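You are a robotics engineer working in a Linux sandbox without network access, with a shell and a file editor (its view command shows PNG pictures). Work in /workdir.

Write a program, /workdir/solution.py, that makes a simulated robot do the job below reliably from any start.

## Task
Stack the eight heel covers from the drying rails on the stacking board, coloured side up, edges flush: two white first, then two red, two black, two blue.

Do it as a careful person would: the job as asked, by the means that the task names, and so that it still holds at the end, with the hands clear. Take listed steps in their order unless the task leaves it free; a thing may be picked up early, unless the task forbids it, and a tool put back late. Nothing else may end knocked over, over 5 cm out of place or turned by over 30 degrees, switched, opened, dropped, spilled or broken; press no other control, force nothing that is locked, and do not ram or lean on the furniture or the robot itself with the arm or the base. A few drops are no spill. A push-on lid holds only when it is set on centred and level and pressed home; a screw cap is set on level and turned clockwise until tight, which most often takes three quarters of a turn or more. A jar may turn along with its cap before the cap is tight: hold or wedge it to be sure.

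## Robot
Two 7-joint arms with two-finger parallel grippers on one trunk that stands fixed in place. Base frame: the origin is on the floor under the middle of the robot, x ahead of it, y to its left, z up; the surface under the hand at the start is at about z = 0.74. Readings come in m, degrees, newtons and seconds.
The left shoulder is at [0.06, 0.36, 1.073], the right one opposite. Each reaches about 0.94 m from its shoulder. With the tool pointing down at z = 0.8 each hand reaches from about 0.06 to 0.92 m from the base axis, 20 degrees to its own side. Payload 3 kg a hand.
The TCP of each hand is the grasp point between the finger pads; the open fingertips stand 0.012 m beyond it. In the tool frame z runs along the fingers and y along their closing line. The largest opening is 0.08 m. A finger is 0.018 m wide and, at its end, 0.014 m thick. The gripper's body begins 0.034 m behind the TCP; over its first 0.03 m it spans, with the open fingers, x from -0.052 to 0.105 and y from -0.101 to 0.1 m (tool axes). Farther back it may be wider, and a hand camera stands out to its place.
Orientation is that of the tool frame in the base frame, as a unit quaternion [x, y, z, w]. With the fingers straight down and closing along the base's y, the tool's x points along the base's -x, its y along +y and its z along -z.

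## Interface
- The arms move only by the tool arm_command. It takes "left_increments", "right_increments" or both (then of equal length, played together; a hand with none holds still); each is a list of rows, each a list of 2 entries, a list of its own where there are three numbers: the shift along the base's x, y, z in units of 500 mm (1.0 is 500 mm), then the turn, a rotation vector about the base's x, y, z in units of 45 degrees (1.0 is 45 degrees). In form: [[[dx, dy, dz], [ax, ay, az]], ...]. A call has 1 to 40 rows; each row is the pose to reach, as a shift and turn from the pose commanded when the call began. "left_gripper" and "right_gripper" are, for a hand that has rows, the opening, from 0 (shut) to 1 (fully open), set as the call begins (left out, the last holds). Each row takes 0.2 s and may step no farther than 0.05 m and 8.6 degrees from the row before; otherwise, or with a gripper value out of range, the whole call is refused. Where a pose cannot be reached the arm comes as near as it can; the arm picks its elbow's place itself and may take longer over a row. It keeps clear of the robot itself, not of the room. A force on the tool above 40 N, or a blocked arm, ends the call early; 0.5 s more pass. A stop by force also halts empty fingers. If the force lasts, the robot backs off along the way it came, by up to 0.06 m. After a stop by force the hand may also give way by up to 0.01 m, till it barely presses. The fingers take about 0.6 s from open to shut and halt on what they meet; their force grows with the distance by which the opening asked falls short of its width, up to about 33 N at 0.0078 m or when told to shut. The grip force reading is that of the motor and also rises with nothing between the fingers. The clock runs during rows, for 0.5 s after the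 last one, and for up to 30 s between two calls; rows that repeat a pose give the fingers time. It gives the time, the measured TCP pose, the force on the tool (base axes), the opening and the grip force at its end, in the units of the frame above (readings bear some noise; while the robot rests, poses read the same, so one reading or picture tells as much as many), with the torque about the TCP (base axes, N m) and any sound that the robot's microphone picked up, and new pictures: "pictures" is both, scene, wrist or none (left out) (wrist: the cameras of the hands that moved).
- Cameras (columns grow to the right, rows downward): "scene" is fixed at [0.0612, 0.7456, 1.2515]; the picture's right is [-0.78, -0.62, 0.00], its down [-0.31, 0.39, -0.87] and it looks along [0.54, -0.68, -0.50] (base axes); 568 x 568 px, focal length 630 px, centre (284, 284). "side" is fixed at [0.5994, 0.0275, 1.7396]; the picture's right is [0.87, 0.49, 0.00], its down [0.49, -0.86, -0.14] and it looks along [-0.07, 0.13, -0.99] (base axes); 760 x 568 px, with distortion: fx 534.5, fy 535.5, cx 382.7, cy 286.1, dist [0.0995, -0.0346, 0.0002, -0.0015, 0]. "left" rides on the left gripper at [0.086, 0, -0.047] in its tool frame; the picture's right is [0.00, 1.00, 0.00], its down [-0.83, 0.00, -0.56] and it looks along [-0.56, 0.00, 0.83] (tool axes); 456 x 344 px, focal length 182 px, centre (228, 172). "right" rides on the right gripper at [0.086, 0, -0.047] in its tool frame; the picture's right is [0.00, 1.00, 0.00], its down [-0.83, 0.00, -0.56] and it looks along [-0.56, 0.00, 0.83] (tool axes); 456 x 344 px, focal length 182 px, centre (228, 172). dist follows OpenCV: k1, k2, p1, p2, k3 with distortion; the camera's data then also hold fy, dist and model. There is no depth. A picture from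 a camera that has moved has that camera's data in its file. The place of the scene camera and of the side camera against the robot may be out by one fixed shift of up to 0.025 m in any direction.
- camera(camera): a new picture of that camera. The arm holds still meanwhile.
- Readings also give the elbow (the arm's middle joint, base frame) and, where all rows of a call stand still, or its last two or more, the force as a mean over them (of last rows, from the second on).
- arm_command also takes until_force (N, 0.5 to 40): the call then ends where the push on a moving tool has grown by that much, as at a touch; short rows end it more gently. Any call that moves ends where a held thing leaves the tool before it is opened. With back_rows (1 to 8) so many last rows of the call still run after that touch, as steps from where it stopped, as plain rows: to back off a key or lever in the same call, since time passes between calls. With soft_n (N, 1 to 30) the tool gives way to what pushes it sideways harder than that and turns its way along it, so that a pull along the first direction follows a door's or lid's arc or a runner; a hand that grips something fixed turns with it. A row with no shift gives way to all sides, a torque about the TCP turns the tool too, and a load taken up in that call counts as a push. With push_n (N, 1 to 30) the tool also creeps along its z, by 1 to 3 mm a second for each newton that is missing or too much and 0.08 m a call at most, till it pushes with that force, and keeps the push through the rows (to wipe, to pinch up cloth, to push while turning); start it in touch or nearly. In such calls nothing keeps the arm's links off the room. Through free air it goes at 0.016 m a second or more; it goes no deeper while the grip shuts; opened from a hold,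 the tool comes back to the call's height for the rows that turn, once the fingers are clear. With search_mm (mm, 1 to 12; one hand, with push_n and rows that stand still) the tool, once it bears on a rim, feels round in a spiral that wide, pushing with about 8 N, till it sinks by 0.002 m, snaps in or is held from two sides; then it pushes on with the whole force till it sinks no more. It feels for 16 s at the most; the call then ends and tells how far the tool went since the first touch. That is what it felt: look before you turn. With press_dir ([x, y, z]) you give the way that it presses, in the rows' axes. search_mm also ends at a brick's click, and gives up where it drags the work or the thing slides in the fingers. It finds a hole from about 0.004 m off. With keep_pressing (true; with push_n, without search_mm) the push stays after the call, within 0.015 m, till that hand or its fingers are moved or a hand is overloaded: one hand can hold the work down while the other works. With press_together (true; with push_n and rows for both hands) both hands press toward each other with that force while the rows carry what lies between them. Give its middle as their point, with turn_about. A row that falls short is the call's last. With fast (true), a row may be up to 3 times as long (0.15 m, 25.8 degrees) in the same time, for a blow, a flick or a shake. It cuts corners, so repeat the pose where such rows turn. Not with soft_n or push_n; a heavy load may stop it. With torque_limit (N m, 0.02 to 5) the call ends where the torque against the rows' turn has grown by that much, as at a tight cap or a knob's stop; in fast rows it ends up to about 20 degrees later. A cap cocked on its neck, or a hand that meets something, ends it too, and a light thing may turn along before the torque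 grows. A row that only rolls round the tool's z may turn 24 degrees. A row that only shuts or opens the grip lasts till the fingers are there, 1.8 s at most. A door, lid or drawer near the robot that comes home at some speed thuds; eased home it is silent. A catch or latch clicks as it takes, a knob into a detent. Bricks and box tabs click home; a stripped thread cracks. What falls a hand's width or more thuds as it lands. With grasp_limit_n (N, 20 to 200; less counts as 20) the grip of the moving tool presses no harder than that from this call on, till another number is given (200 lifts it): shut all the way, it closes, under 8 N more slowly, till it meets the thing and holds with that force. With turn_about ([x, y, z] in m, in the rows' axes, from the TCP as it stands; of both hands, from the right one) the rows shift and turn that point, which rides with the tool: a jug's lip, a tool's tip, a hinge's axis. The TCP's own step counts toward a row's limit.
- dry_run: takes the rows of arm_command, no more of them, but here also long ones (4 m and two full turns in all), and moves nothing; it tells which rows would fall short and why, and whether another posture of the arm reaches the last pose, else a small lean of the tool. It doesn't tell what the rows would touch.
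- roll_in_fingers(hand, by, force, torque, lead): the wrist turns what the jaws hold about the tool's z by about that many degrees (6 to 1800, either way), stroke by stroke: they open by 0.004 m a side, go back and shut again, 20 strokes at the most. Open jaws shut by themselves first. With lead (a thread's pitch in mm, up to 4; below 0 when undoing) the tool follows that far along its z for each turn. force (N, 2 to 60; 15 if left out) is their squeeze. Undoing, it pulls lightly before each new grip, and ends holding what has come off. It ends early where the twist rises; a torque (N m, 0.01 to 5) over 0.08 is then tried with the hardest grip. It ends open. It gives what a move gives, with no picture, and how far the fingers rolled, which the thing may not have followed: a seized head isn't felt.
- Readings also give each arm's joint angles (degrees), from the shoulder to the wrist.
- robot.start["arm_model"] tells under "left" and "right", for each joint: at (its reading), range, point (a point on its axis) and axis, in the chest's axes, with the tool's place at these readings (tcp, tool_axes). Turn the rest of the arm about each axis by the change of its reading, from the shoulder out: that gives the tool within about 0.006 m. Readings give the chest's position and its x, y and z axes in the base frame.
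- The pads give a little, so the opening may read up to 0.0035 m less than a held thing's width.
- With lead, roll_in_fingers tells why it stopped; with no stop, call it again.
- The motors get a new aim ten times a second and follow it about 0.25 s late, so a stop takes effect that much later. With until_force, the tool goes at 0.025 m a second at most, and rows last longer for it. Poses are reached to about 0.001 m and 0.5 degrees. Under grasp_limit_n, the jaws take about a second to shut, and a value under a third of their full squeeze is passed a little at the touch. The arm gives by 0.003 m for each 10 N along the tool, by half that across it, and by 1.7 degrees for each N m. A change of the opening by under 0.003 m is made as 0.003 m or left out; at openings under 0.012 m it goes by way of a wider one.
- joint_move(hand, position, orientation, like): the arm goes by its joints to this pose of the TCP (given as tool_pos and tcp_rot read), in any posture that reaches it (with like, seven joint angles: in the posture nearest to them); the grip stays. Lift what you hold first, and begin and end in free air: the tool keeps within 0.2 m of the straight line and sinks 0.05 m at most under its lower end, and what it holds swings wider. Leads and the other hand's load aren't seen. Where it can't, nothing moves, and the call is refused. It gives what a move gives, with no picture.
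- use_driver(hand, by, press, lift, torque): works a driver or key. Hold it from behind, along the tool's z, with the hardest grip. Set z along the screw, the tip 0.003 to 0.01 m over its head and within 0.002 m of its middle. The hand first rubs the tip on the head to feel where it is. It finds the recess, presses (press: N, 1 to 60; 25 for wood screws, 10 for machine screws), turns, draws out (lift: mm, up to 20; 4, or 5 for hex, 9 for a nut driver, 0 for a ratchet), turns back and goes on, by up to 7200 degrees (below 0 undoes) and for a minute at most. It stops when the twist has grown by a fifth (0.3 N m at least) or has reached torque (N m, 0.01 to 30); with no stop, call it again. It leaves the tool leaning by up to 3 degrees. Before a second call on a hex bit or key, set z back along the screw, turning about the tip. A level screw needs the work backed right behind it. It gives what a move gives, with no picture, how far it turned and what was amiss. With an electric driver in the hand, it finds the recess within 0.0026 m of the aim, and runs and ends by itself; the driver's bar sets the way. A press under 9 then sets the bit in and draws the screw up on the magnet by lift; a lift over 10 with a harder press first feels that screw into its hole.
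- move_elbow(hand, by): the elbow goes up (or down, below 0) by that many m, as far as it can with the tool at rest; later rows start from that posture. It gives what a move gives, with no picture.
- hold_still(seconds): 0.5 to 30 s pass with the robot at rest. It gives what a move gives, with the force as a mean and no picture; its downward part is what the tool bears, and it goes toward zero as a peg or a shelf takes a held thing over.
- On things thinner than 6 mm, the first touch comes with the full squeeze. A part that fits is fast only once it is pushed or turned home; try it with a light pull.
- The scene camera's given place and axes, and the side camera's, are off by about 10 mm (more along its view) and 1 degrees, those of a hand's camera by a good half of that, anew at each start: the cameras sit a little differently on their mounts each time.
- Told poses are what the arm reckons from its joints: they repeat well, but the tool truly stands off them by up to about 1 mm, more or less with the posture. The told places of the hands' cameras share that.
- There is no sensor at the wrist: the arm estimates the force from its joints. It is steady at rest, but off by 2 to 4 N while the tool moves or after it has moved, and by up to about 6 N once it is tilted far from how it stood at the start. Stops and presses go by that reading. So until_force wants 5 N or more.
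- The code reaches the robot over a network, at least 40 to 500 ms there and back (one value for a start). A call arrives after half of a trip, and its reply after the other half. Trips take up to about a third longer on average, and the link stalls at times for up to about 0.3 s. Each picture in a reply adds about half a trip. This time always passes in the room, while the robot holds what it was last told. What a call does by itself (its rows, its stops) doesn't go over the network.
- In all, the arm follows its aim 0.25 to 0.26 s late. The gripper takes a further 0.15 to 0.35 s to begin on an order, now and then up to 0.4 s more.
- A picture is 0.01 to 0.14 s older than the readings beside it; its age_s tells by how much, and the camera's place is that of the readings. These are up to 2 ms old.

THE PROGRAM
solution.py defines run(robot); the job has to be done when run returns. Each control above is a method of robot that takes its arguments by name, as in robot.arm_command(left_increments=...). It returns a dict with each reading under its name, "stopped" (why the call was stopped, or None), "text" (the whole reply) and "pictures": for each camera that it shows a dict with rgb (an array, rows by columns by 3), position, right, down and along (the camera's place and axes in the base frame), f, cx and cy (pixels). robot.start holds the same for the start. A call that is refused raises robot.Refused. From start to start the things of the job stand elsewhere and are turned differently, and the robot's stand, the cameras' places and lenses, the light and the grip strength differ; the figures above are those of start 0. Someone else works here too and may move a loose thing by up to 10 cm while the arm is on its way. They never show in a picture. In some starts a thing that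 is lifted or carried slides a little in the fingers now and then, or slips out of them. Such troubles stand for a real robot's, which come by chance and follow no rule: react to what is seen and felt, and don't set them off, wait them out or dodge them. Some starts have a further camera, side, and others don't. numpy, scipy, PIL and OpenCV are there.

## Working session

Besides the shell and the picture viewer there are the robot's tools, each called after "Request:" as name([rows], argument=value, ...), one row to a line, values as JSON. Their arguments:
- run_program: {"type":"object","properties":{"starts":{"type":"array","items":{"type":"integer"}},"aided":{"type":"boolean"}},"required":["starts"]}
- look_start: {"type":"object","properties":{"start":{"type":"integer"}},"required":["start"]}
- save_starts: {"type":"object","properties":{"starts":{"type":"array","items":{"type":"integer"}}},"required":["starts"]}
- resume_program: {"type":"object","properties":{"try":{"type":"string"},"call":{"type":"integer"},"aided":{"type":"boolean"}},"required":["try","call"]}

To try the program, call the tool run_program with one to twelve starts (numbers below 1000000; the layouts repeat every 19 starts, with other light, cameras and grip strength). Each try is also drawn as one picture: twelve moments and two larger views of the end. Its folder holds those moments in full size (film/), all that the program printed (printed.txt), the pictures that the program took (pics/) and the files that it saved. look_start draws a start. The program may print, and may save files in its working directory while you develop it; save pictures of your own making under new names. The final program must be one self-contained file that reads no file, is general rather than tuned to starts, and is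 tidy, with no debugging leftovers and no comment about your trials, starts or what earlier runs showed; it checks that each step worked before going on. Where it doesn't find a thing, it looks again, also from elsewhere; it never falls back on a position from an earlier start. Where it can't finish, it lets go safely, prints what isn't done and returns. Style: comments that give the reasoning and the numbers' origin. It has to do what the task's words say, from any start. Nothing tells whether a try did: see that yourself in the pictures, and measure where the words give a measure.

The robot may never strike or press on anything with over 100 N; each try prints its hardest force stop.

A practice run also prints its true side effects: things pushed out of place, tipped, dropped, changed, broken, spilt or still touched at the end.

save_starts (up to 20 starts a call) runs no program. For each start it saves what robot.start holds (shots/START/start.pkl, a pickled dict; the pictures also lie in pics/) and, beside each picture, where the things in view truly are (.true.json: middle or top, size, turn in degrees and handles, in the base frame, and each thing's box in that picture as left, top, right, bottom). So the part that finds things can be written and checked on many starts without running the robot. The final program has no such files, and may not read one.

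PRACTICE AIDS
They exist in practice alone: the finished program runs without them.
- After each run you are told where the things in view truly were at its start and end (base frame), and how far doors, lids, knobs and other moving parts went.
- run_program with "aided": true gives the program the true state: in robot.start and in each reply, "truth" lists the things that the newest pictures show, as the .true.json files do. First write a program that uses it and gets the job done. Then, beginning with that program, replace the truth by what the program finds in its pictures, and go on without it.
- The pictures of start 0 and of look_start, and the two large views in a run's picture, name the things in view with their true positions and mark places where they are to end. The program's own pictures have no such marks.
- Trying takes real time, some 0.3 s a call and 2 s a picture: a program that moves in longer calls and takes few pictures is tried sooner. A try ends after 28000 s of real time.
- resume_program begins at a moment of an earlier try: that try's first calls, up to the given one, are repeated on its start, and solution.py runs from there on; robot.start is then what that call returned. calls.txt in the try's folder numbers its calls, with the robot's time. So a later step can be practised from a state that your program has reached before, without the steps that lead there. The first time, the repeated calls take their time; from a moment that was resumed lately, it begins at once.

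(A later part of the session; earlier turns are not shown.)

View /workdir/m_right.png

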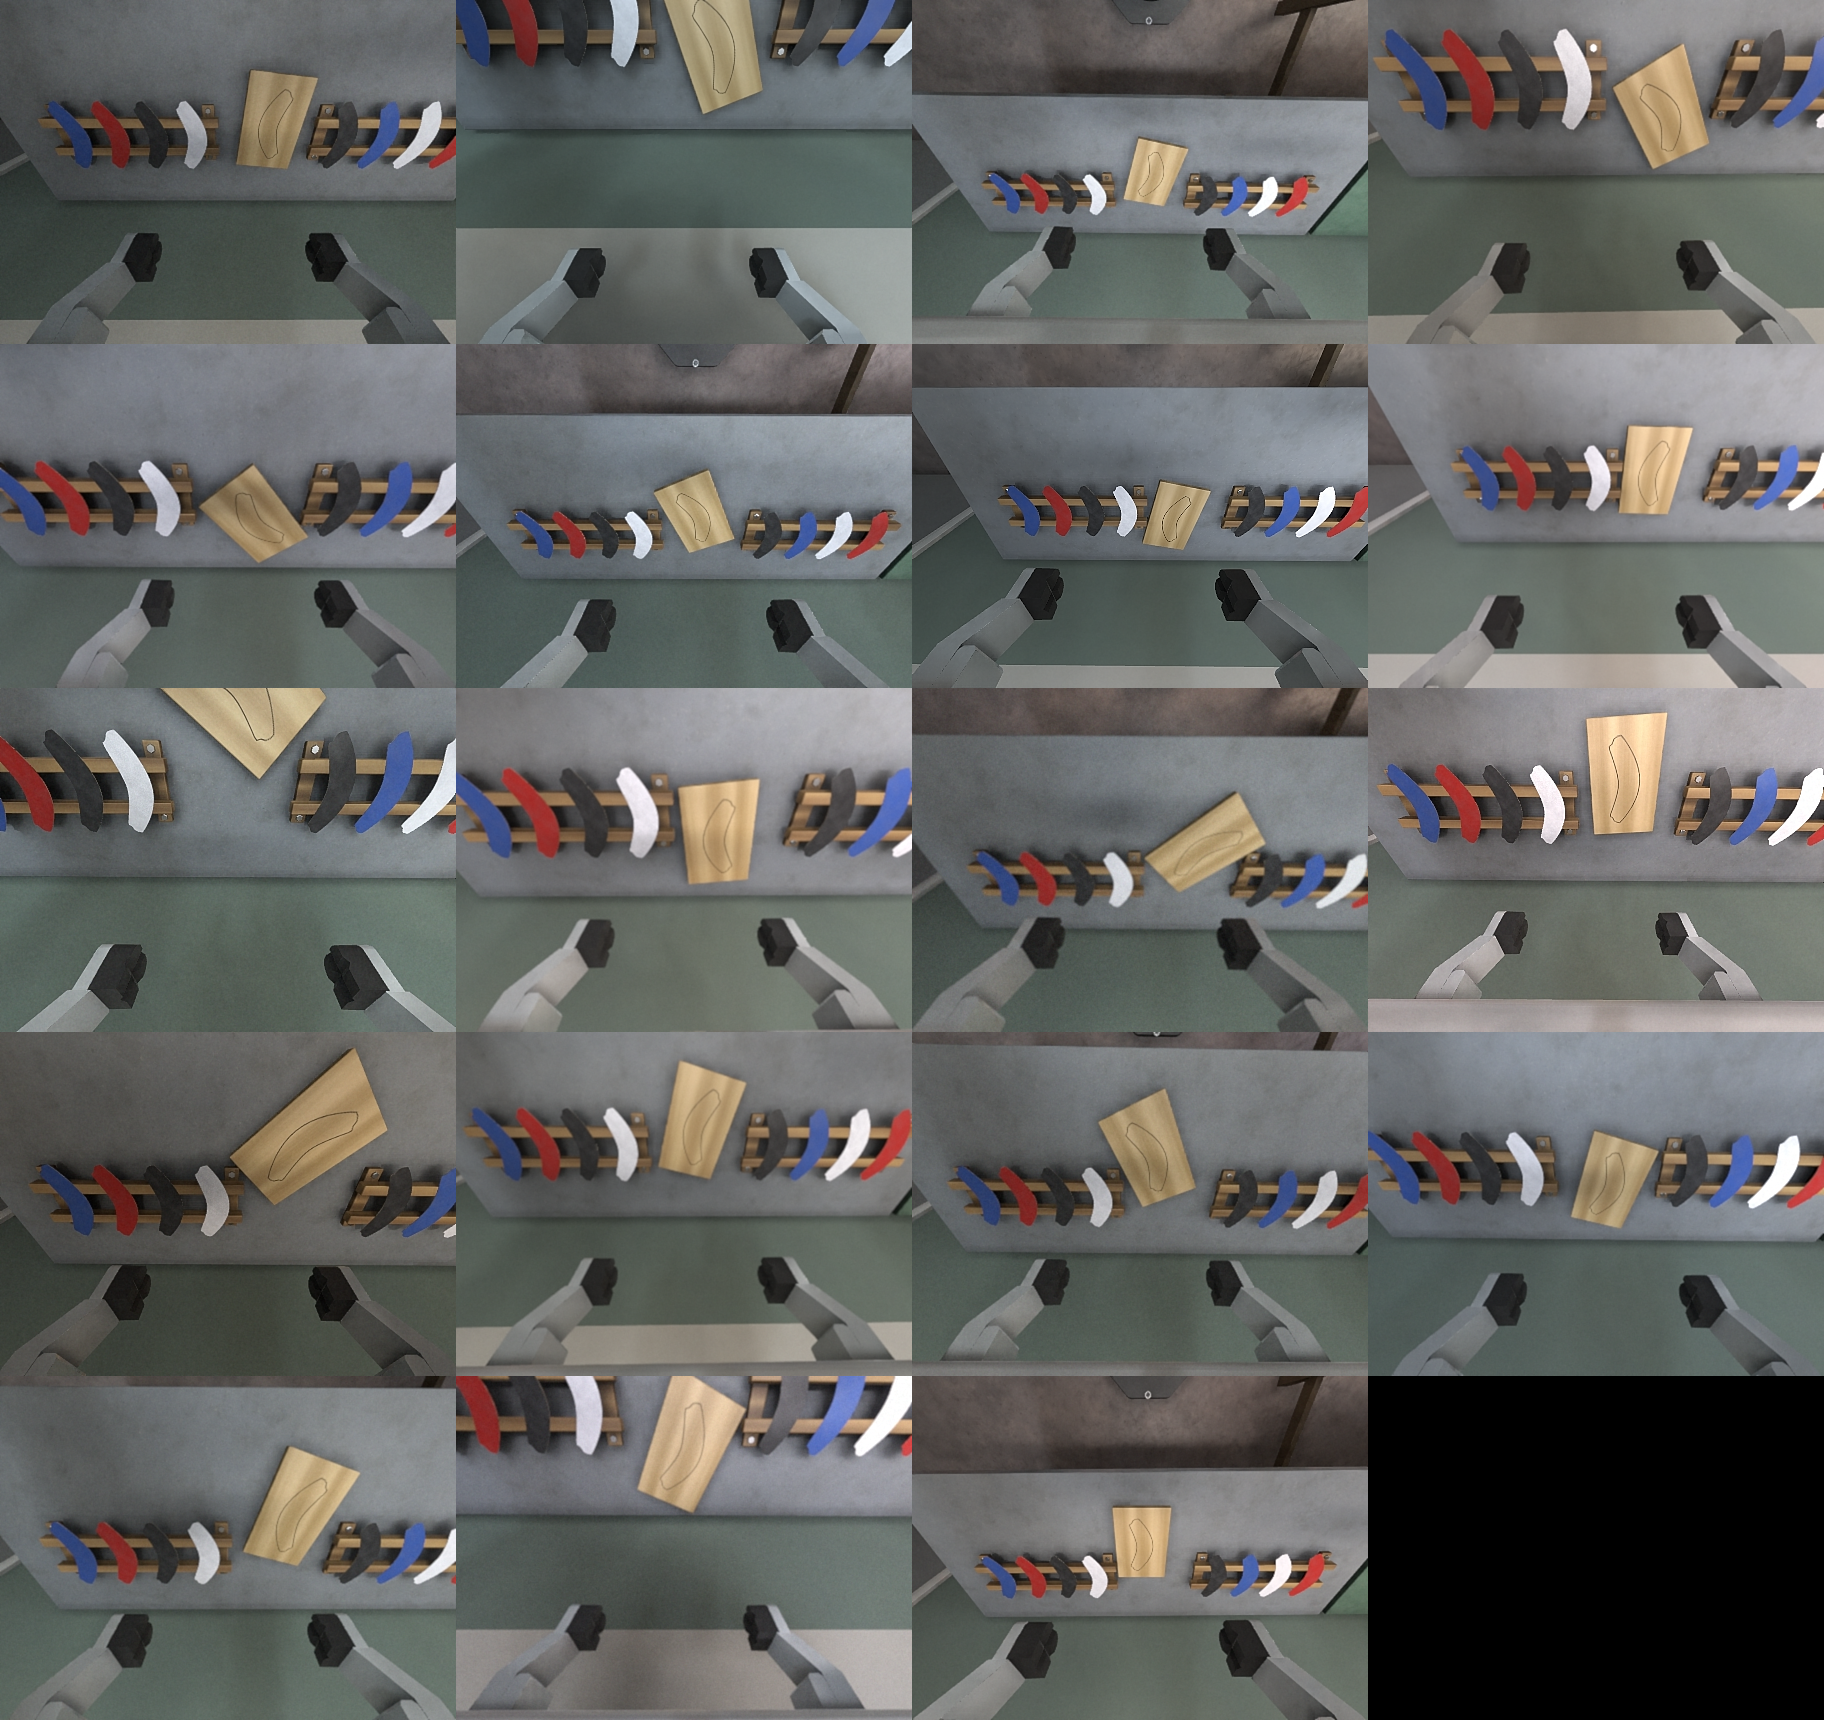

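View /workdir/m_scene.png

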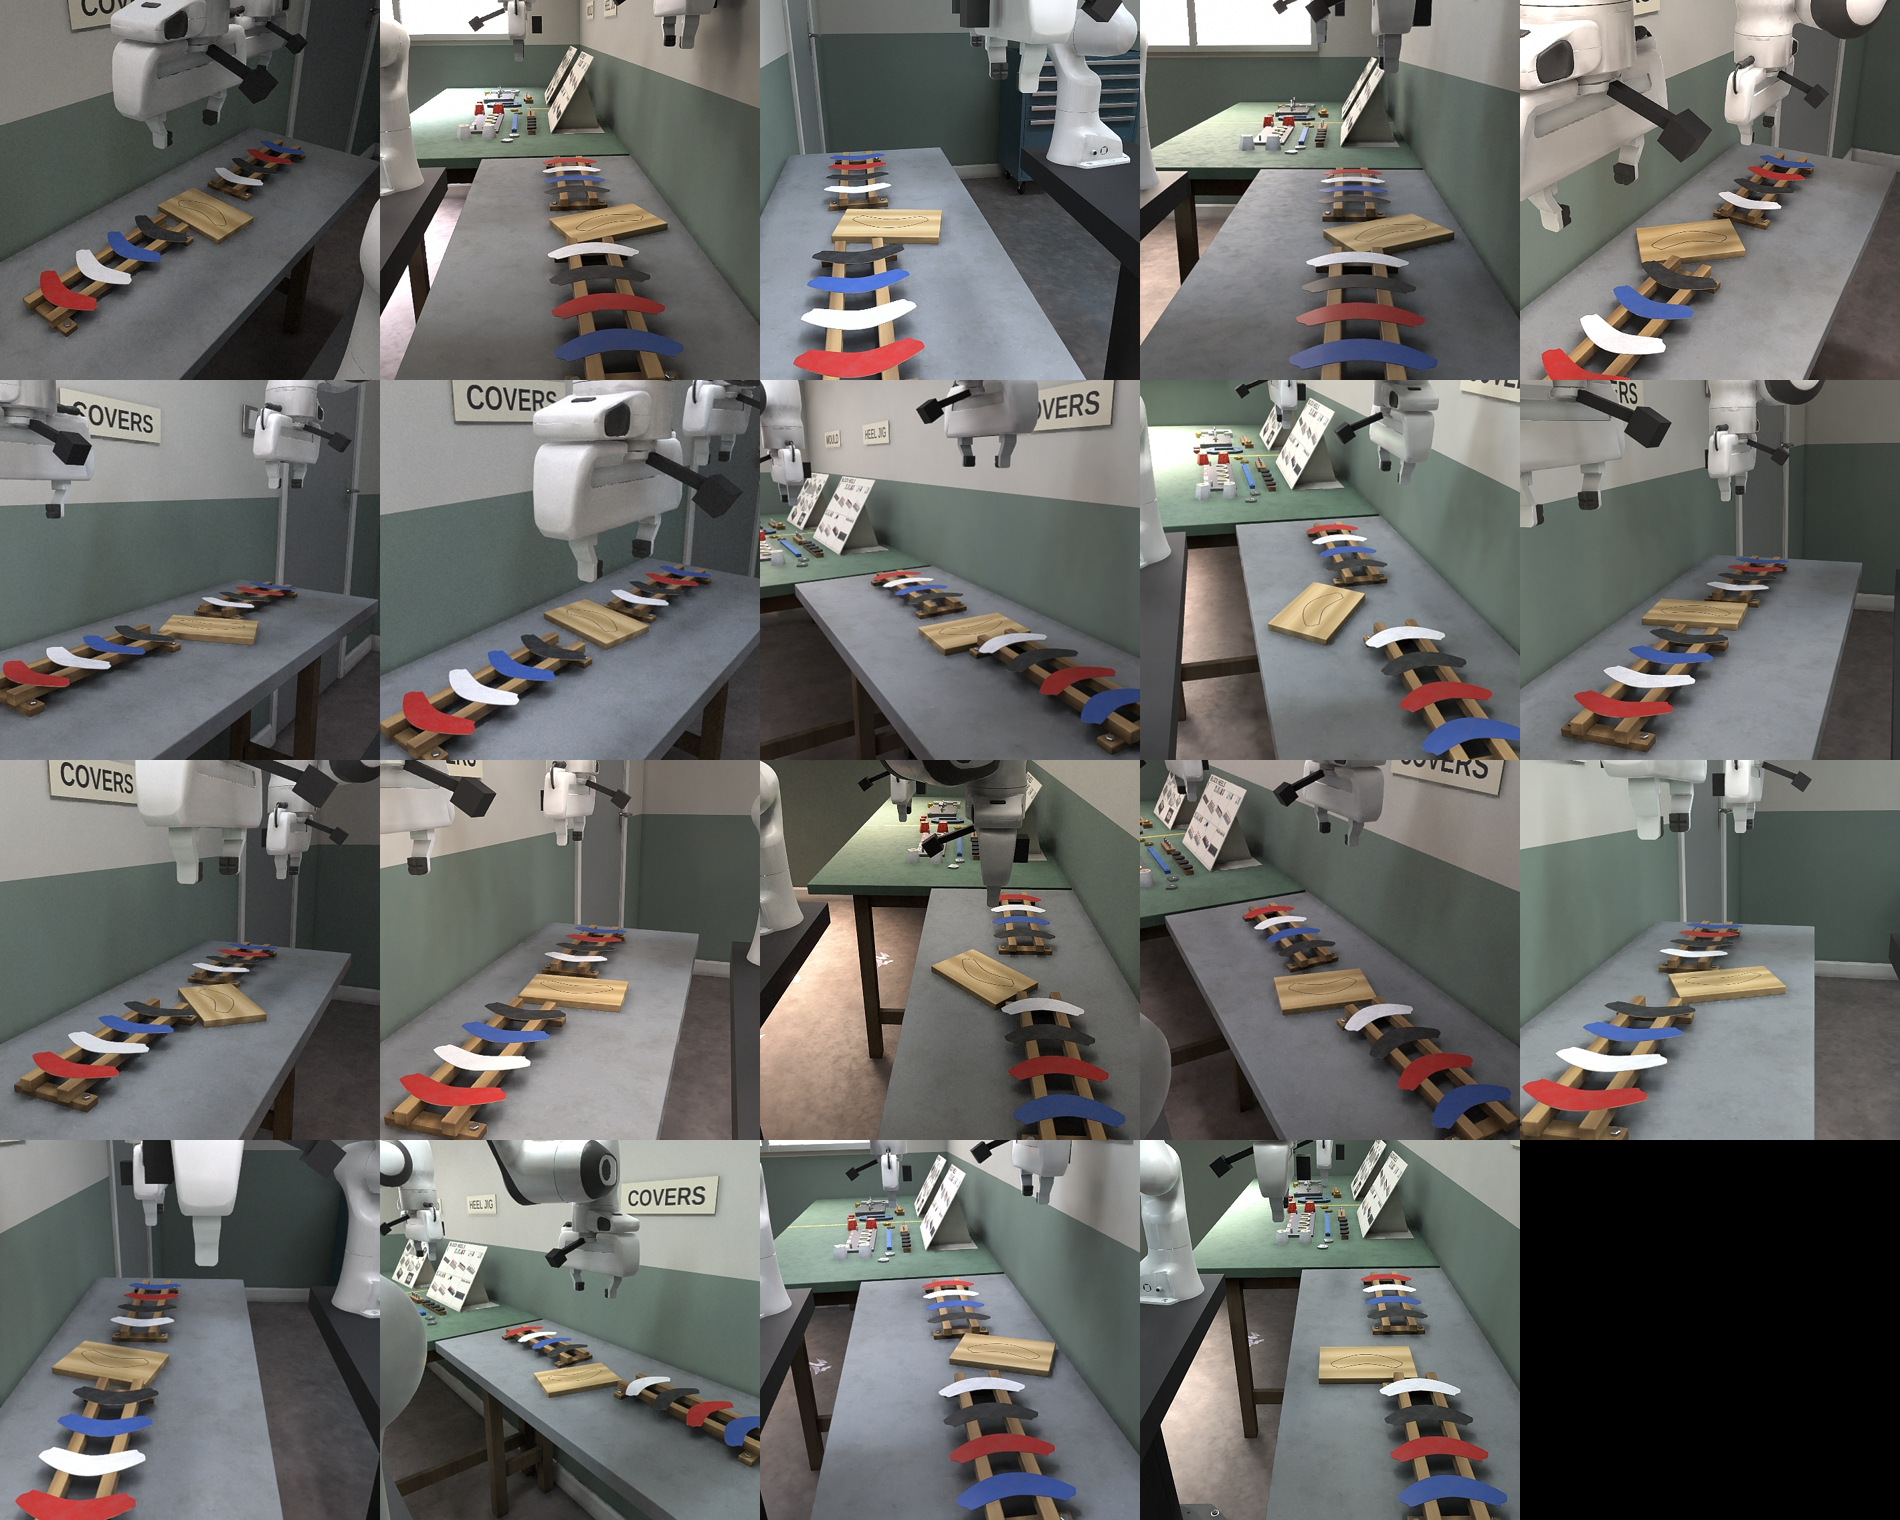

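```bash
cd /workdir; python - <<'E'
from PIL import Image
import pickle
def g(s,c): return Image.fromarray(pickle.load(open(f'shots/{s}/start.pkl','rb'))['pictures'][c]['rgb'])
a=g(3,'scene').crop((150,280,500,568)).resize((1050,864),Image.LANCZOS)
b=g(4,'scene').crop((0,280,350,568)).resize((1050,864),Image.LANCZOS)
M=Image.new('RGB',(2100,864)); M.paste(a,(0,0)); M.paste(b,(1050,0)); M.save('z1.png')
for s in range(19):
    d=pickle.load(open(f'shots/{s}/start.pkl','rb'))
    print(s,{k:(v['rgb'].shape,v['f'],v.get('dist'),v['position']) for k,v in d['pictures'].items() if k in('right','left')})
E
```

```text
0 {'right': ((344, 456, 3), 181.5, None, array([0.3983, 0.0153, 1.1053])), 'left': ((344, 456, 3), 181.5, None, array([0.2672, 0.3745, 1.1326]))}
1 {'right': ((344, 456, 3), 181.5, None, array([ 0.5484, -0.0153,  1.1283])), 'left': ((344, 456, 3), 181.5, None, array([0.2924, 0.3481, 1.0908]))}
2 {'right': ((344, 456, 3), 181.5, None, array([ 0.323 , -0.0407,  1.1184])), 'left': ((344, 456, 3), 181.5, None, array([0.3835, 0.3155, 1.1085]))}
3 {'right': ((344, 456, 3), 181.5, None, array([ 0.547 , -0.1222,  1.0852])), 'left': ((344, 456, 3), 181.5, None, array([0.4381, 0.3908, 1.1263]))}
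4 {'right': ((344, 456, 3), 181.5, None, array([0.3949, 0.061 , 1.028 ])), 'left': ((344, 456, 3), 181.5, None, array([0.3684, 0.5114, 1.1176]))}
5 {'right': ((344, 456, 3), 181.5, None, array([ 0.3202, -0.0524,  1.0938])), 'left': ((344, 456, 3), 181.5, None, array([0.4325, 0.4236, 1.0569]))}
6 {'right': ((344, 456, 3), 181.5, None, array([ 0.3978, -0.0211,  1.1271])), 'left': ((344, 456, 3), 181.5, None, array([0.3262, 0.3945, 1.0564]))}
7 {'right': ((344, 456, 3), 181.5, None, array([ 0.5478, -0.1569,  1.1284])), 'left': ((344, 456, 3), 181.5, None, array([0.3375, 0.3346, 1.0421]))}
8 {'right': ((344, 456, 3), 181.5, None, array([ 0.4728, -0.0138,  1.0678])), 'left': ((344, 456, 3), 181.5, None, array([0.3353, 0.3799, 1.0975]))}
9 {'right': ((344, 456, 3), 181.5, None, array([ 0.3899, -0.0902,  1.0339])), 'left': ((344, 456, 3), 181.5, None, array([0.3838, 0.4856, 1.0915]))}
10 {'right': ((344, 456, 3), 181.5, None, array([ 0.3938, -0.0642,  1.0471])), 'left': ((344, 456, 3), 181.5, None, array([0.3351, 0.4642, 1.0909]))}
11 {'right': ((344, 456, 3), 181.5, None, array([ 0.3933, -0.0758,  1.0795])), 'left': ((344, 456, 3), 181.5, None, array([0.4253, 0.4129, 1.0856]))}
12 {'right': ((344, 456, 3), 181.5, None, array([ 0.5127, -0.0309,  1.026 ])), 'left': ((344, 456, 3), 181.5, None, array([0.3207, 0.4219, 1.056 ]))}
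13 {'right': ((344, 456, 3), 181.5, None, array([0.4323, 0.0106, 1.1232])), 'left': ((344, 456, 3), 181.5, None, array([0.2815, 0.4328, 1.1331]))}
14 {'right': ((344, 456, 3), 181.5, None, array([ 0.3925, -0.0756,  1.0755])), 'left': ((344, 456, 3), 181.5, None, array([0.4069, 0.3614, 1.0986]))}
15 {'right': ((344, 456, 3), 181.5, None, array([ 0.4541, -0.0283,  1.0787])), 'left': ((344, 456, 3), 181.5, None, array([0.3596, 0.3523, 1.1284]))}
16 {'right': ((344, 456, 3), 181.5, None, array([ 0.4848, -0.1141,  1.0469])), 'left': ((344, 456, 3), 181.5, None, array([0.3107, 0.3551, 1.0886]))}
17 {'right': ((344, 456, 3), 181.5, None, array([ 0.5735, -0.0143,  1.1022])), 'left': ((344, 456, 3), 181.5, None, array([0.328 , 0.4052, 1.0392]))}
18 {'right': ((344, 456, 3), 181.5, None, array([ 0.3205, -0.048 ,  1.1123])), 'left': ((344, 456, 3), 181.5, None, array([0.3906, 0.4409, 1.0799]))}
```

View /workdir/z1.png

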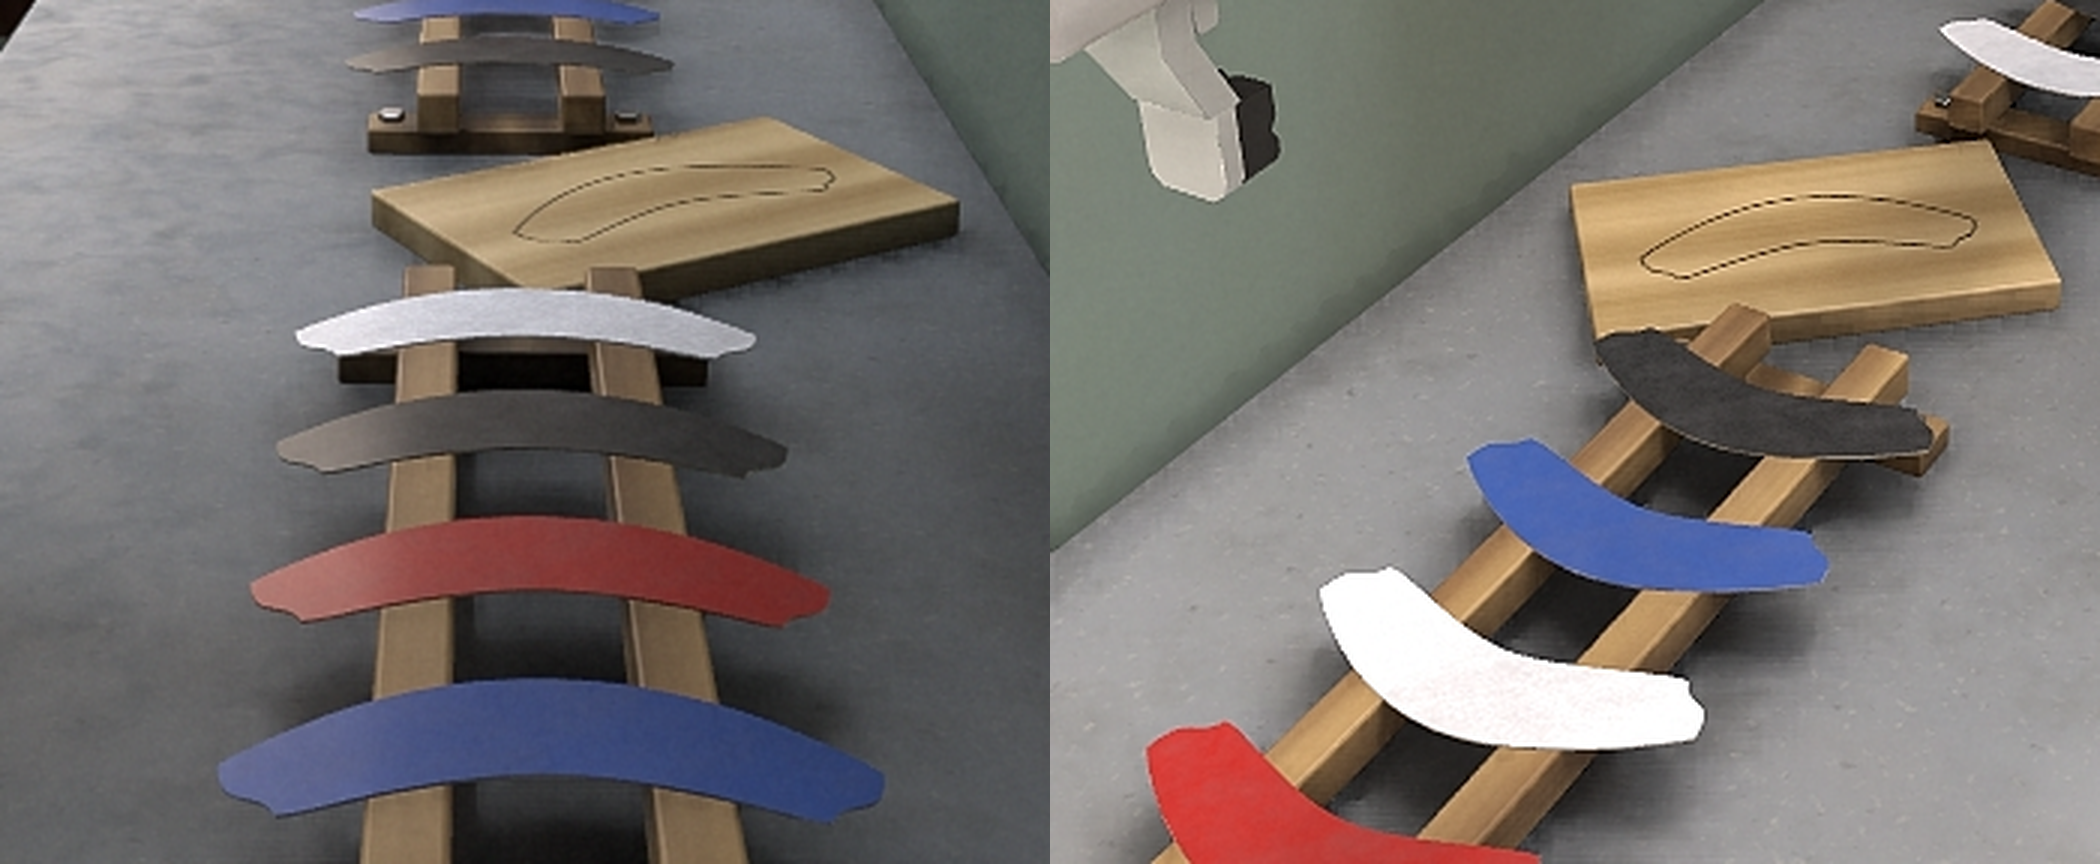

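Request:
look_start(start=4)

```text
clock: 0.0
left_tool_pos: [0.4547, 0.5123, 1.0702]
left_tcp_rot: [-0.001, 1.0, -0.001, 0.0]
left_ft_force: [0.0, 0.0, 0.0]
left_ft_torque: [0.0, 0.0, 0.0]
left_finger_gap: 0.08
left_grip_force: 0.1
left_joint angles: [-23.0, -21.5, 1.7, 141.4, 0.8, 60.1, -21.7]
left_elbow: [0.025, 0.342, 1.3968]
right_tool_pos: [0.4815, 0.062, 0.9813]
right_tcp_rot: [0.0, 1.0, 0.0, 0.0]
right_ft_force: [0.0, 0.0, 0.0]
right_ft_torque: [0.0, 0.0, 0.0]
right_finger_gap: 0.08
right_grip_force: 0.0
right_joint angles: [40.4, 13.8, 4.9, 114.3, -1.5, 51.9, 46.1]
right_elbow: [0.1742, -0.2539, 1.3601]
chest position: [-0.0001, 0.0, 1.073]
chest axes: [[1.0, 0.0, 0.0], [0.0, 1.0, 0.0], [0.0, 0.0, 1.0]]
pictures: runs/002_start4/pics/000_scene.png, runs/002_start4/pics/000_right.png, runs/002_start4/pics/000_left.png, runs/002_start4/pics/000_side.png
```

View /workdir/runs/002_start4/pics/000_side.png

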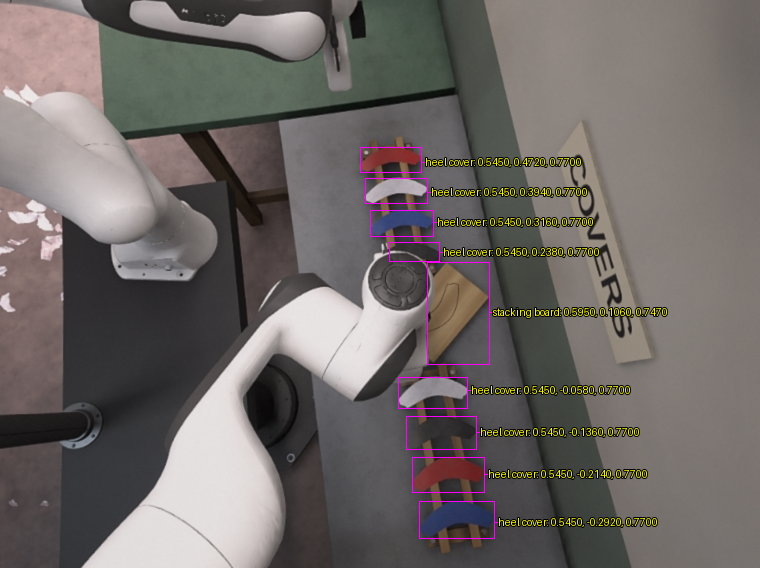

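```bash
cd /workdir; cat > lib0.py <<'E'
import numpy as np, pickle
from scipy.spatial.transform import Rotation as Rot
DOWN=Rot.from_quat([0,1,0,0])
def yawrot(d): return Rot.from_euler('z',d,degrees=True)*DOWN
class Arm:
    def __init__(s,robot,side):
        s.r=robot; s.side=side; s.last=robot.start
        s.p=np.array(robot.start[side+'_tool_pos']); s.R=Rot.from_quat(robot.start[side+'_tcp_rot'])
    def go(s,p=None,R=None,grip=None,step=0.04,hold=0,**kw):
        p=s.p if p is None else np.array(p,float); R=s.R if R is None else R
        d=p-s.p; w=(R*s.R.inv()).as_rotvec(degrees=True)
        n=max(1,int(np.ceil(max(np.linalg.norm(d)/step,np.linalg.norm(w)/8))))
        rows=[[list(d*k/n/0.5),list(w*k/n/45)] for k in range(1,n+1)]
        rows+=[rows[-1]]*hold
        a={s.side+'_increments':rows}
        if grip is not None: a[s.side+'_gripper']=grip/0.08
        o=s.r.arm_command(**a,**kw); s.last=o
        s.p=p; s.R=R
        if o['stopped']:
            print('stopped',o['stopped']); s.p=np.array(o[s.side+'_tool_pos']); s.R=Rot.from_quat(o[s.side+'_tcp_rot'])
        print(o['clock'],'cmd',np.round(p,4),'got',o[s.side+'_tool_pos'],'gap',o[s.side+'_finger_gap'],'gf',o[s.side+'_grip_force'],'F',o[s.side+'_ft_force'])
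        return o
def near(o,p):
    t=[t for t in o.get('truth',[]) if t['name']=='heel cover']
    if not t: return None
    return min(t,key=lambda t:np.linalg.norm(np.array(t['centre'])-p))
E
cat lib0.py > solution.py; cat >> solution.py <<'E'
def run(robot):
    print(robot.start.keys())
    a=Arm(robot,'right')
    c=np.array([0.545,-0.057,0.77])
    log=[]
    for z in (0.90,0.84,0.80):
        o=a.go([c[0],c[1]+0.004,z],DOWN,pictures='wrist'); log.append(o)
    print(o['text']); print(o.keys())
    a.go(grip=0.056,hold=3)
    o=a.go([c[0],c[1]+0.004,0.775],step=0.01,pictures='wrist'); log.append(o)
    for g in (0.045,0.041,0.037,0.034,0.031,0.028):
        o=a.go(grip=g,hold=3,pictures='wrist'); log.append(o); print(near(o,c))
    o=a.go(a.p+[0,0,0.05],step=0.01,pictures='both'); log.append(o); print(near(o,a.p))
    pickle.dump(log,open('log.pkl','wb'))
E
```

```text
(no output)
```

Request:
run_program(starts=[0], aided=true)

```text
start 0: the program ran to its end; ended at 19 s after 12 calls; force stops 0; side effects: cs white is still touched; picture: runs/003_start0/film.png
truly, at the start (base frame, m): heel cover middle [0.545, 0.395, 0.77], its own corners [[0.514, 0.417, 0.771], [0.488, 0.372, 0.77], [0.602, 0.372, 0.77], [0.576, 0.417, 0.771]], 100% lying open; heel cover middle [0.545, -0.057, 0.77], its own corners [[0.514, -0.035, 0.771], [0.488, -0.08, 0.77], [0.602, -0.08, 0.77], [0.576, -0.035, 0.771]], 100% lying open; heel cover middle [0.545, 0.473, 0.77], its own corners [[0.514, 0.495, 0.771], [0.488, 0.449, 0.77], [0.602, 0.45, 0.77], [0.576, 0.495, 0.771]], 100% lying open; heel cover middle [0.545, -0.213, 0.77], its own corners [[0.514, -0.191, 0.771], [0.488, -0.237, 0.77], [0.602, -0.236, 0.77], [0.576, -0.191, 0.771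]], 100% lying open; heel cover middle [0.545, 0.239, 0.77], its own corners [[0.514, 0.261, 0.771], [0.488, 0.215, 0.77], [0.602, 0.216, 0.77], [0.576, 0.261, 0.771]], 100% lying open; heel cover middle [0.545, -0.135, 0.77], its own corners [[0.514, -0.113, 0.771], [0.488, -0.159, 0.77], [0.602, -0.158, 0.77], [0.576, -0.113, 0.771]], 100% lying open; heel cover middle [0.545, 0.317, 0.77], its own corners [[0.514, 0.339, 0.771], [0.488, 0.293, 0.77], [0.602, 0.294, 0.77], [0.576, 0.339, 0.771]], 100% lying open; heel cover middle [0.545, -0.291, 0.77], its own corners [[0.514, -0.269, 0.771], [0.488, -0.314, 0.77], [0.602, -0.314, 0.77], [0.576, -0.269, 0.771]], 100% lying open; stacking board middle [0.527, 0.102, 0.747], turned 84.0 degrees
truly, at the end (base frame, m): heel cover middle [0.545, 0.395, 0.77], its own corners [[0.514, 0.417, 0.771], [0.488, 0.372, 0.77], [0.602, 0.372, 0.77], [0.576, 0.417, 0.771]], 100% lying open; heel cover middle [0.545, -0.061, 0.823], its own corners [[0.515, -0.04, 0.828], [0.488, -0.082, 0.814], [0.601, -0.082, 0.814], [0.575, -0.039, 0.828]], 97% lying open; heel cover middle [0.545, 0.473, 0.77], its own corners [[0.514, 0.495, 0.771], [0.488, 0.449, 0.77], [0.602, 0.45, 0.77], [0.576, 0.495, 0.771]], 100% lying open; heel cover middle [0.545, -0.213, 0.77], its own corners [[0.514, -0.191, 0.771], [0.488, -0.237, 0.77], [0.602, -0.236, 0.77], [0.576, -0.191, 0.771]], 100% lying open; heel cover middle [0.545, 0.239, 0.77], its own corners [[0.514, 0.261, 0.771], [0.488, 0.215, 0.77], [0.602, 0.216, 0.77], [0.576, 0.261, 0.771]], 100% lying open; heel cover middle [0.545, -0.135, 0.77], its own corners [[0.514, -0.113, 0.771], [0.488, -0.159, 0.77], [0.602, -0.158, 0.77], [0.576, -0.113, 0.771]], 100% lying open; heel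 cover middle [0.545, 0.317, 0.77], its own corners [[0.514, 0.339, 0.771], [0.488, 0.293, 0.77], [0.602, 0.294, 0.77], [0.576, 0.339, 0.771]], 100% lying open; heel cover middle [0.545, -0.291, 0.77], its own corners [[0.514, -0.269, 0.771], [0.488, -0.314, 0.77], [0.602, -0.314, 0.77], [0.576, -0.269, 0.771]], 100% lying open; stacking board middle [0.527, 0.102, 0.747], turned 84.0 degrees
 -0.087, 0.77], [0.576, -0.041, 0.771]], 'lies_open': 1.0}
9.9 cmd [ 0.545 -0.053  0.775] got [0.545, -0.0533, 0.775] gap 0.041 gf 0.0 F [-0.1, -0.2, 2.4]
{'name': 'heel cover', 'centre': [0.545, -0.064, 0.77], 'corners': [[0.474, -0.068, 0.769], [0.478, -0.079, 0.769], [0.612, -0.08, 0.769], [0.616, -0.069, 0.769]], 'top_z': 0.771, 'own_corners': [[0.514, -0.041, 0.771], [0.488, -0.087, 0.77], [0.602, -0.087, 0.77], [0.576, -0.041, 0.771]], 'lies_open': 1.0}
11.8 cmd [ 0.545 -0.053  0.775] got [0.545, -0.0533, 0.775] gap 0.037 gf 1.0 F [0.0, -0.3, 2.5]
{'name': 'heel cover', 'centre': [0.545, -0.063, 0.77], 'corners': [[0.474, -0.067, 0.769], [0.478, -0.078, 0.769], [0.612, -0.078, 0.769], [0.616, -0.067, 0.769]], 'top_z': 0.771, 'own_corners': [[0.514, -0.04, 0.771], [0.488, -0.086, 0.77], [0.602, -0.086, 0.77], [0.576, -0.04, 0.771]], 'lies_open': 1.0}
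13.3 cmd [ 0.545 -0.053  0.775] got [0.545, -0.0533, 0.775] gap 0.0332 gf 0.4 F [0.0, -0.2, 2.4]
{'name': 'heel cover', 'centre': [0.545, -0.063, 0.77], 'corners': [[0.474, -0.067, 0.769], [0.478, -0.078, 0.769], [0.611, -0.078, 0.769], [0.616, -0.067, 0.769]], 'top_z': 0.771, 'own_corners': [[0.514, -0.04, 0.771], [0.488, -0.086, 0.77], [0.602, -0.085, 0.77], [0.576, -0.04, 0.771]], 'lies_open': 1.0}
15.1 cmd [ 0.545 -0.053  0.775] got [0.545, -0.0533, 0.775] gap 0.0305 gf 0.4 F [-0.2, -0.1, 2.5]
{'name': 'heel cover', 'centre': [0.545, -0.062, 0.774], 'corners': [[0.475, -0.066, 0.77], [0.479, -0.077, 0.768], [0.611, -0.077, 0.769], [0.616, -0.066, 0.771]], 'top_z': 0.781, 'own_corners': [[0.515, -0.04, 0.777], [0.489, -0.084, 0.768], [0.601, -0.084, 0.768], [0.576, -0.04, 0.777]], 'lies_open': 1.0}
16.9 cmd [ 0.545 -0.053  0.775] got [0.545, -0.0533, 0.775] gap 0.0273 gf 1.1 F [-0.1, -0.2, 2.7]
{'name': 'heel cover', 'centre': [0.545, -0.062, 0.774], 'corners': [[0.475, -0.066, 0.77], [0.479, -0.077, 0.768], [0.611, -0.076, 0.769], [0.615, -0.066, 0.771]], 'top_z': 0.783, 'own_corners': [[0.515, -0.04, 0.777], [0.489, -0.084, 0.767], [0.601, -0.083, 0.768], [0.575, -0.04, 0.777]], 'lies_open': 1.0}
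18.8 cmd [ 0.545 -0.053  0.825] got [0.5444, -0.0532, 0.825] gap 0.0273 gf 0.1 F [-0.4, 0.8, 0.6]
{'name': 'heel cover', 'centre': [0.545, -0.061, 0.823], 'corners': [[0.474, -0.064, 0.819], [0.479, -0.075, 0.816], [0.611, -0.074, 0.816], [0.615, -0.064, 0.819]], 'top_z': 0.832, 'own_corners': [[0.515, -0.04, 0.828], [0.488, -0.082, 0.814], [0.601, -0.082, 0.814], [0.575, -0.039, 0.828]], 'lies_open': 0.97}
```

```bash
cd /workdir; ls runs/003_start0 runs/003_start0/pics; cut -c1-260 runs/003_start0/printed.txt | head -40; cat > mm.py <<'E'
import sys,glob
from PIL import Image,ImageDraw
# mm.py out ncols scale files...
out,n,sc=sys.argv[1],int(sys.argv[2]),float(sys.argv[3]); fs=sys.argv[4:]
ims=[Image.open(f).convert('RGB') for f in fs]
ims=[i.resize((int(i.width*sc),int(i.height*sc)),Image.LANCZOS) for i in ims]
w=max(i.width for i in ims);h=max(i.height for i in ims)
M=Image.new('RGB',(w*n,h*((len(ims)+n-1)//n)))
for i,im in enumerate(ims):
    ImageDraw.Draw(im).text((3,3),fs[i].split('/')[-1],fill=(255,255,0)); M.paste(im,((i%n)*w,(i//n)*h))
M.save(out)
E
python mm.py v.png 3 1.3 runs/003_start0/pics/0*[1-9]_right.png runs/003_start0/pics/010_right.png
```

```text
runs/003_start0:
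calls.txt
film
film.png
log.pkl
pics
printed.txt
solution.py

runs/003_start0/pics:
000_left.json
000_left.png
000_right.json
000_right.png
000_scene.json
000_scene.png
000_side.json
000_side.png
001_right.json
001_right.png
002_right.json
002_right.png
003_right.json
003_right.png
006_right.json
006_right.png
007_right.json
007_right.png
008_right.json
008_right.png
009_right.json
009_right.png
011_right.json
011_right.png
012_right.json
012_right.png
013_right.json
013_right.png
015_right.json
015_right.png
015_scene.json
015_scene.png
dict_keys(['stopped', 'text', 'clock', 'left_tool_pos', 'left_tcp_rot', 'left_ft_force', 'left_ft_torque', 'left_finger_gap', 'left_grip_force', 'left_joint angles', 'left_elbow', 'right_tool_pos', 'right_tcp_rot', 'right_ft_force', 'right_ft_torque', 'right_f
1.6 cmd [ 0.545 -0.053  0.9  ] got [0.5447, -0.0532, 0.8999] gap 0.0799 gf 0.2 F [1.6, 1.7, 0.8]
2.6 cmd [ 0.545 -0.053  0.84 ] got [0.545, -0.0532, 0.8396] gap 0.0799 gf 0.0 F [-0.8, -0.6, 2.1]
3.4 cmd [ 0.545 -0.053  0.8  ] got [0.5457, -0.0528, 0.8005] gap 0.0799 gf 0.1 F [-1.8, -0.9, 0.4]
clock: 3.4
left_tool_pos: [0.3531, 0.3753, 1.0855]
left_tcp_rot: [0.0, 1.0, 0.0, 0.001]
left_ft_force: [0.1, 0.2, -0.2]
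left_ft_torque: [-0.23, 0.08, -0.12]
left_finger_gap: 0.0799
left_grip_force: 0.1
left_joint angles: [0.2, -49.0, -2.8, 158.4, -2.3, 70.5, -0.8]
left_elbow: [-0.124, 0.365, 1.3432]
right_tool_pos: [0.5457, -0.0528, 0.8005]
right_tcp_rot: [0.0, 1.0, 0.0, 0.0]
right_ft_force: [-1.8, -0.9, 0.4]
right_ft_torque: [0.15, -0.2, -0.02]
right_finger_gap: 0.0799
right_grip_force: 0.1
right_joint angles: [30.9, 30.2, 1.4, 121.2, -1.5, 28.7, 33.3]
right_elbow: [0.2559, -0.2399, 1.3049]
right joints allow a turn about the tool's z of: [120.0, -280.0]
chest position: [-0.0, -0.0, 1.073]
chest axes: [[1.0, 0.0, 0.0002], [0.0, 1.0, 0.0], [-0.0002, 0.0, 1.0]]
dict_keys(['stopped', 'text', 'clock', 'left_tool_pos', 'left_tcp_rot', 'left_ft_force', 'left_ft_torque', 'left_finger_gap', 'left_grip_force', 'left_joint angles', 'left_elbow', 'right_tool_pos', 'right_tcp_rot', 'right_ft_force', 'right_ft_torque', 'right_f
5.2 cmd [ 0.545 -0.053  0.8  ] got [0.5448, -0.0535, 0.8002] gap 0.0559 gf 0.0 F [-0.3, -0.7, -0.7]
6.3 cmd [ 0.545 -0.053  0.775] got [0.5449, -0.0534, 0.7748] gap 0.0559 gf 0.1 F [-0.1, -0.2, 2.4]
8.2 cmd [ 0.545 -0.053  0.775] got [0.545, -0.0533, 0.775] gap 0.0451 gf 0.0 F [0.0, -0.1, 2.5]
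{'name': 'heel cover', 'centre': [0.545, -0.064, 0.77], 'corners': [[0.474, -0.068, 0.769], [0.478, -0.079, 0.769], [0.612, -0.08, 0.769], [0.616, -0.069, 0.769]], 'top_z': 0.771, 'own_corners': [[0.514, -0.041, 0.771], [0.488, -0.087, 0.77], [0.602, -0.087, 0
9.9 cmd [ 0.545 -0.053  0.775] got [0.545, -0.0533, 0.775] gap 0.041 gf 0.0 F [-0.1, -0.2, 2.4]
{'name': 'heel cover', 'centre': [0.545, -0.064, 0.77], 'corners': [[0.474, -0.068, 0.769], [0.478, -0.079, 0.769], [0.612, -0.08, 0.769], [0.616, -0.069, 0.769]], 'top_z': 0.771, 'own_corners': [[0.514, -0.041, 0.771], [0.488, -0.087, 0.77], [0.602, -0.087, 0
11.8 cmd [ 0.545 -0.053  0.775] got [0.545, -0.0533, 0.775] gap 0.037 gf 1.0 F [0.0, -0.3, 2.5]
{'name': 'heel cover', 'centre': [0.545, -0.063, 0.77], 'corners': [[0.474, -0.067, 0.769], [0.478, -0.078, 0.769], [0.612, -0.078, 0.769], [0.616, -0.067, 0.769]], 'top_z': 0.771, 'own_corners': [[0.514, -0.04, 0.771], [0.488, -0.086, 0.77], [0.602, -0.086, 0
13.3 cmd [ 0.545 -0.053  0.775] got [0.545, -0.0533, 0.775] gap 0.0332 gf 0.4 F [0.0, -0.2, 2.4]
{'name': 'heel cover', 'centre': [0.545, -0.063, 0.77], 'corners': [[0.474, -0.067, 0.769], [0.478, -0.078, 0.769], [0.611, -0.078, 0.769], [0.616, -0.067, 0.769]], 'top_z': 0.771, 'own_corners': [[0.514, -0.04, 0.771], [0.488, -0.086, 0.77], [0.602, -0.085, 0
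15.1 cmd [ 0.545 -0.053  0.775] got [0.545, -0.0533, 0.775] gap 0.0305 gf 0.4 F [-0.2, -0.1, 2.5]
{'name': 'heel cover', 'centre': [0.545, -0.062, 0.774], 'corners': [[0.475, -0.066, 0.77], [0.479, -0.077, 0.768], [0.611, -0.077, 0.769], [0.616, -0.066, 0.771]], 'top_z': 0.781, 'own_corners': [[0.515, -0.04, 0.777], [0.489, -0.084, 0.768], [0.601, -0.084, 
16.9 cmd [ 0.545 -0.053  0.775] got [0.545, -0.0533, 0.775] gap 0.0273 gf 1.1 F [-0.1, -0.2, 2.7]
{'name': 'heel cover', 'centre': [0.545, -0.062, 0.774], 'corners': [[0.475, -0.066, 0.77], [0.479, -0.077, 0.768], [0.611, -0.076, 0.769], [0.615, -0.066, 0.771]], 'top_z': 0.783, 'own_corners': [[0.515, -0.04, 0.777], [0.489, -0.084, 0.767], [0.601, -0.083, 
18.8 cmd [ 0.545 -0.053  0.825] got [0.5444, -0.0532, 0.825] gap 0.0273 gf 0.1 F [-0.4, 0.8, 0.6]Traceback (most recent call last):
  File "/workdir/mm.py", line 5, in <module>
    ims=[Image.open(f).convert('RGB') for f in fs]
         ~~~~~~~~~~^^^
    fp = builtins.open(filename, "rb")
FileNotFoundError: [Errno 2] No such file or directory: 'runs/003_start0/pics/010_right.png'
```

View /workdir/v.png

```text
The path /workdir/v.png does not exist. Please provide a valid path.
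```

```bash
cd /workdir; cat runs/003_start0/calls.txt | cut -c1-200; python mm.py v.png 4 1.1 runs/003_start0/pics/0*[1-9]_right.png runs/003_start0/pics/015_scene.png
```

```text
1 1.6 s arm_command
2 2.6 s arm_command
3 3.4 s arm_command
4 5.2 s arm_command
5 6.3 s arm_command
6 8.2 s arm_command
7 9.9 s arm_command
8 11.8 s arm_command
9 13.3 s arm_command
10 15.1 s arm_command
11 16.9 s arm_command
12 18.8 s arm_command
```

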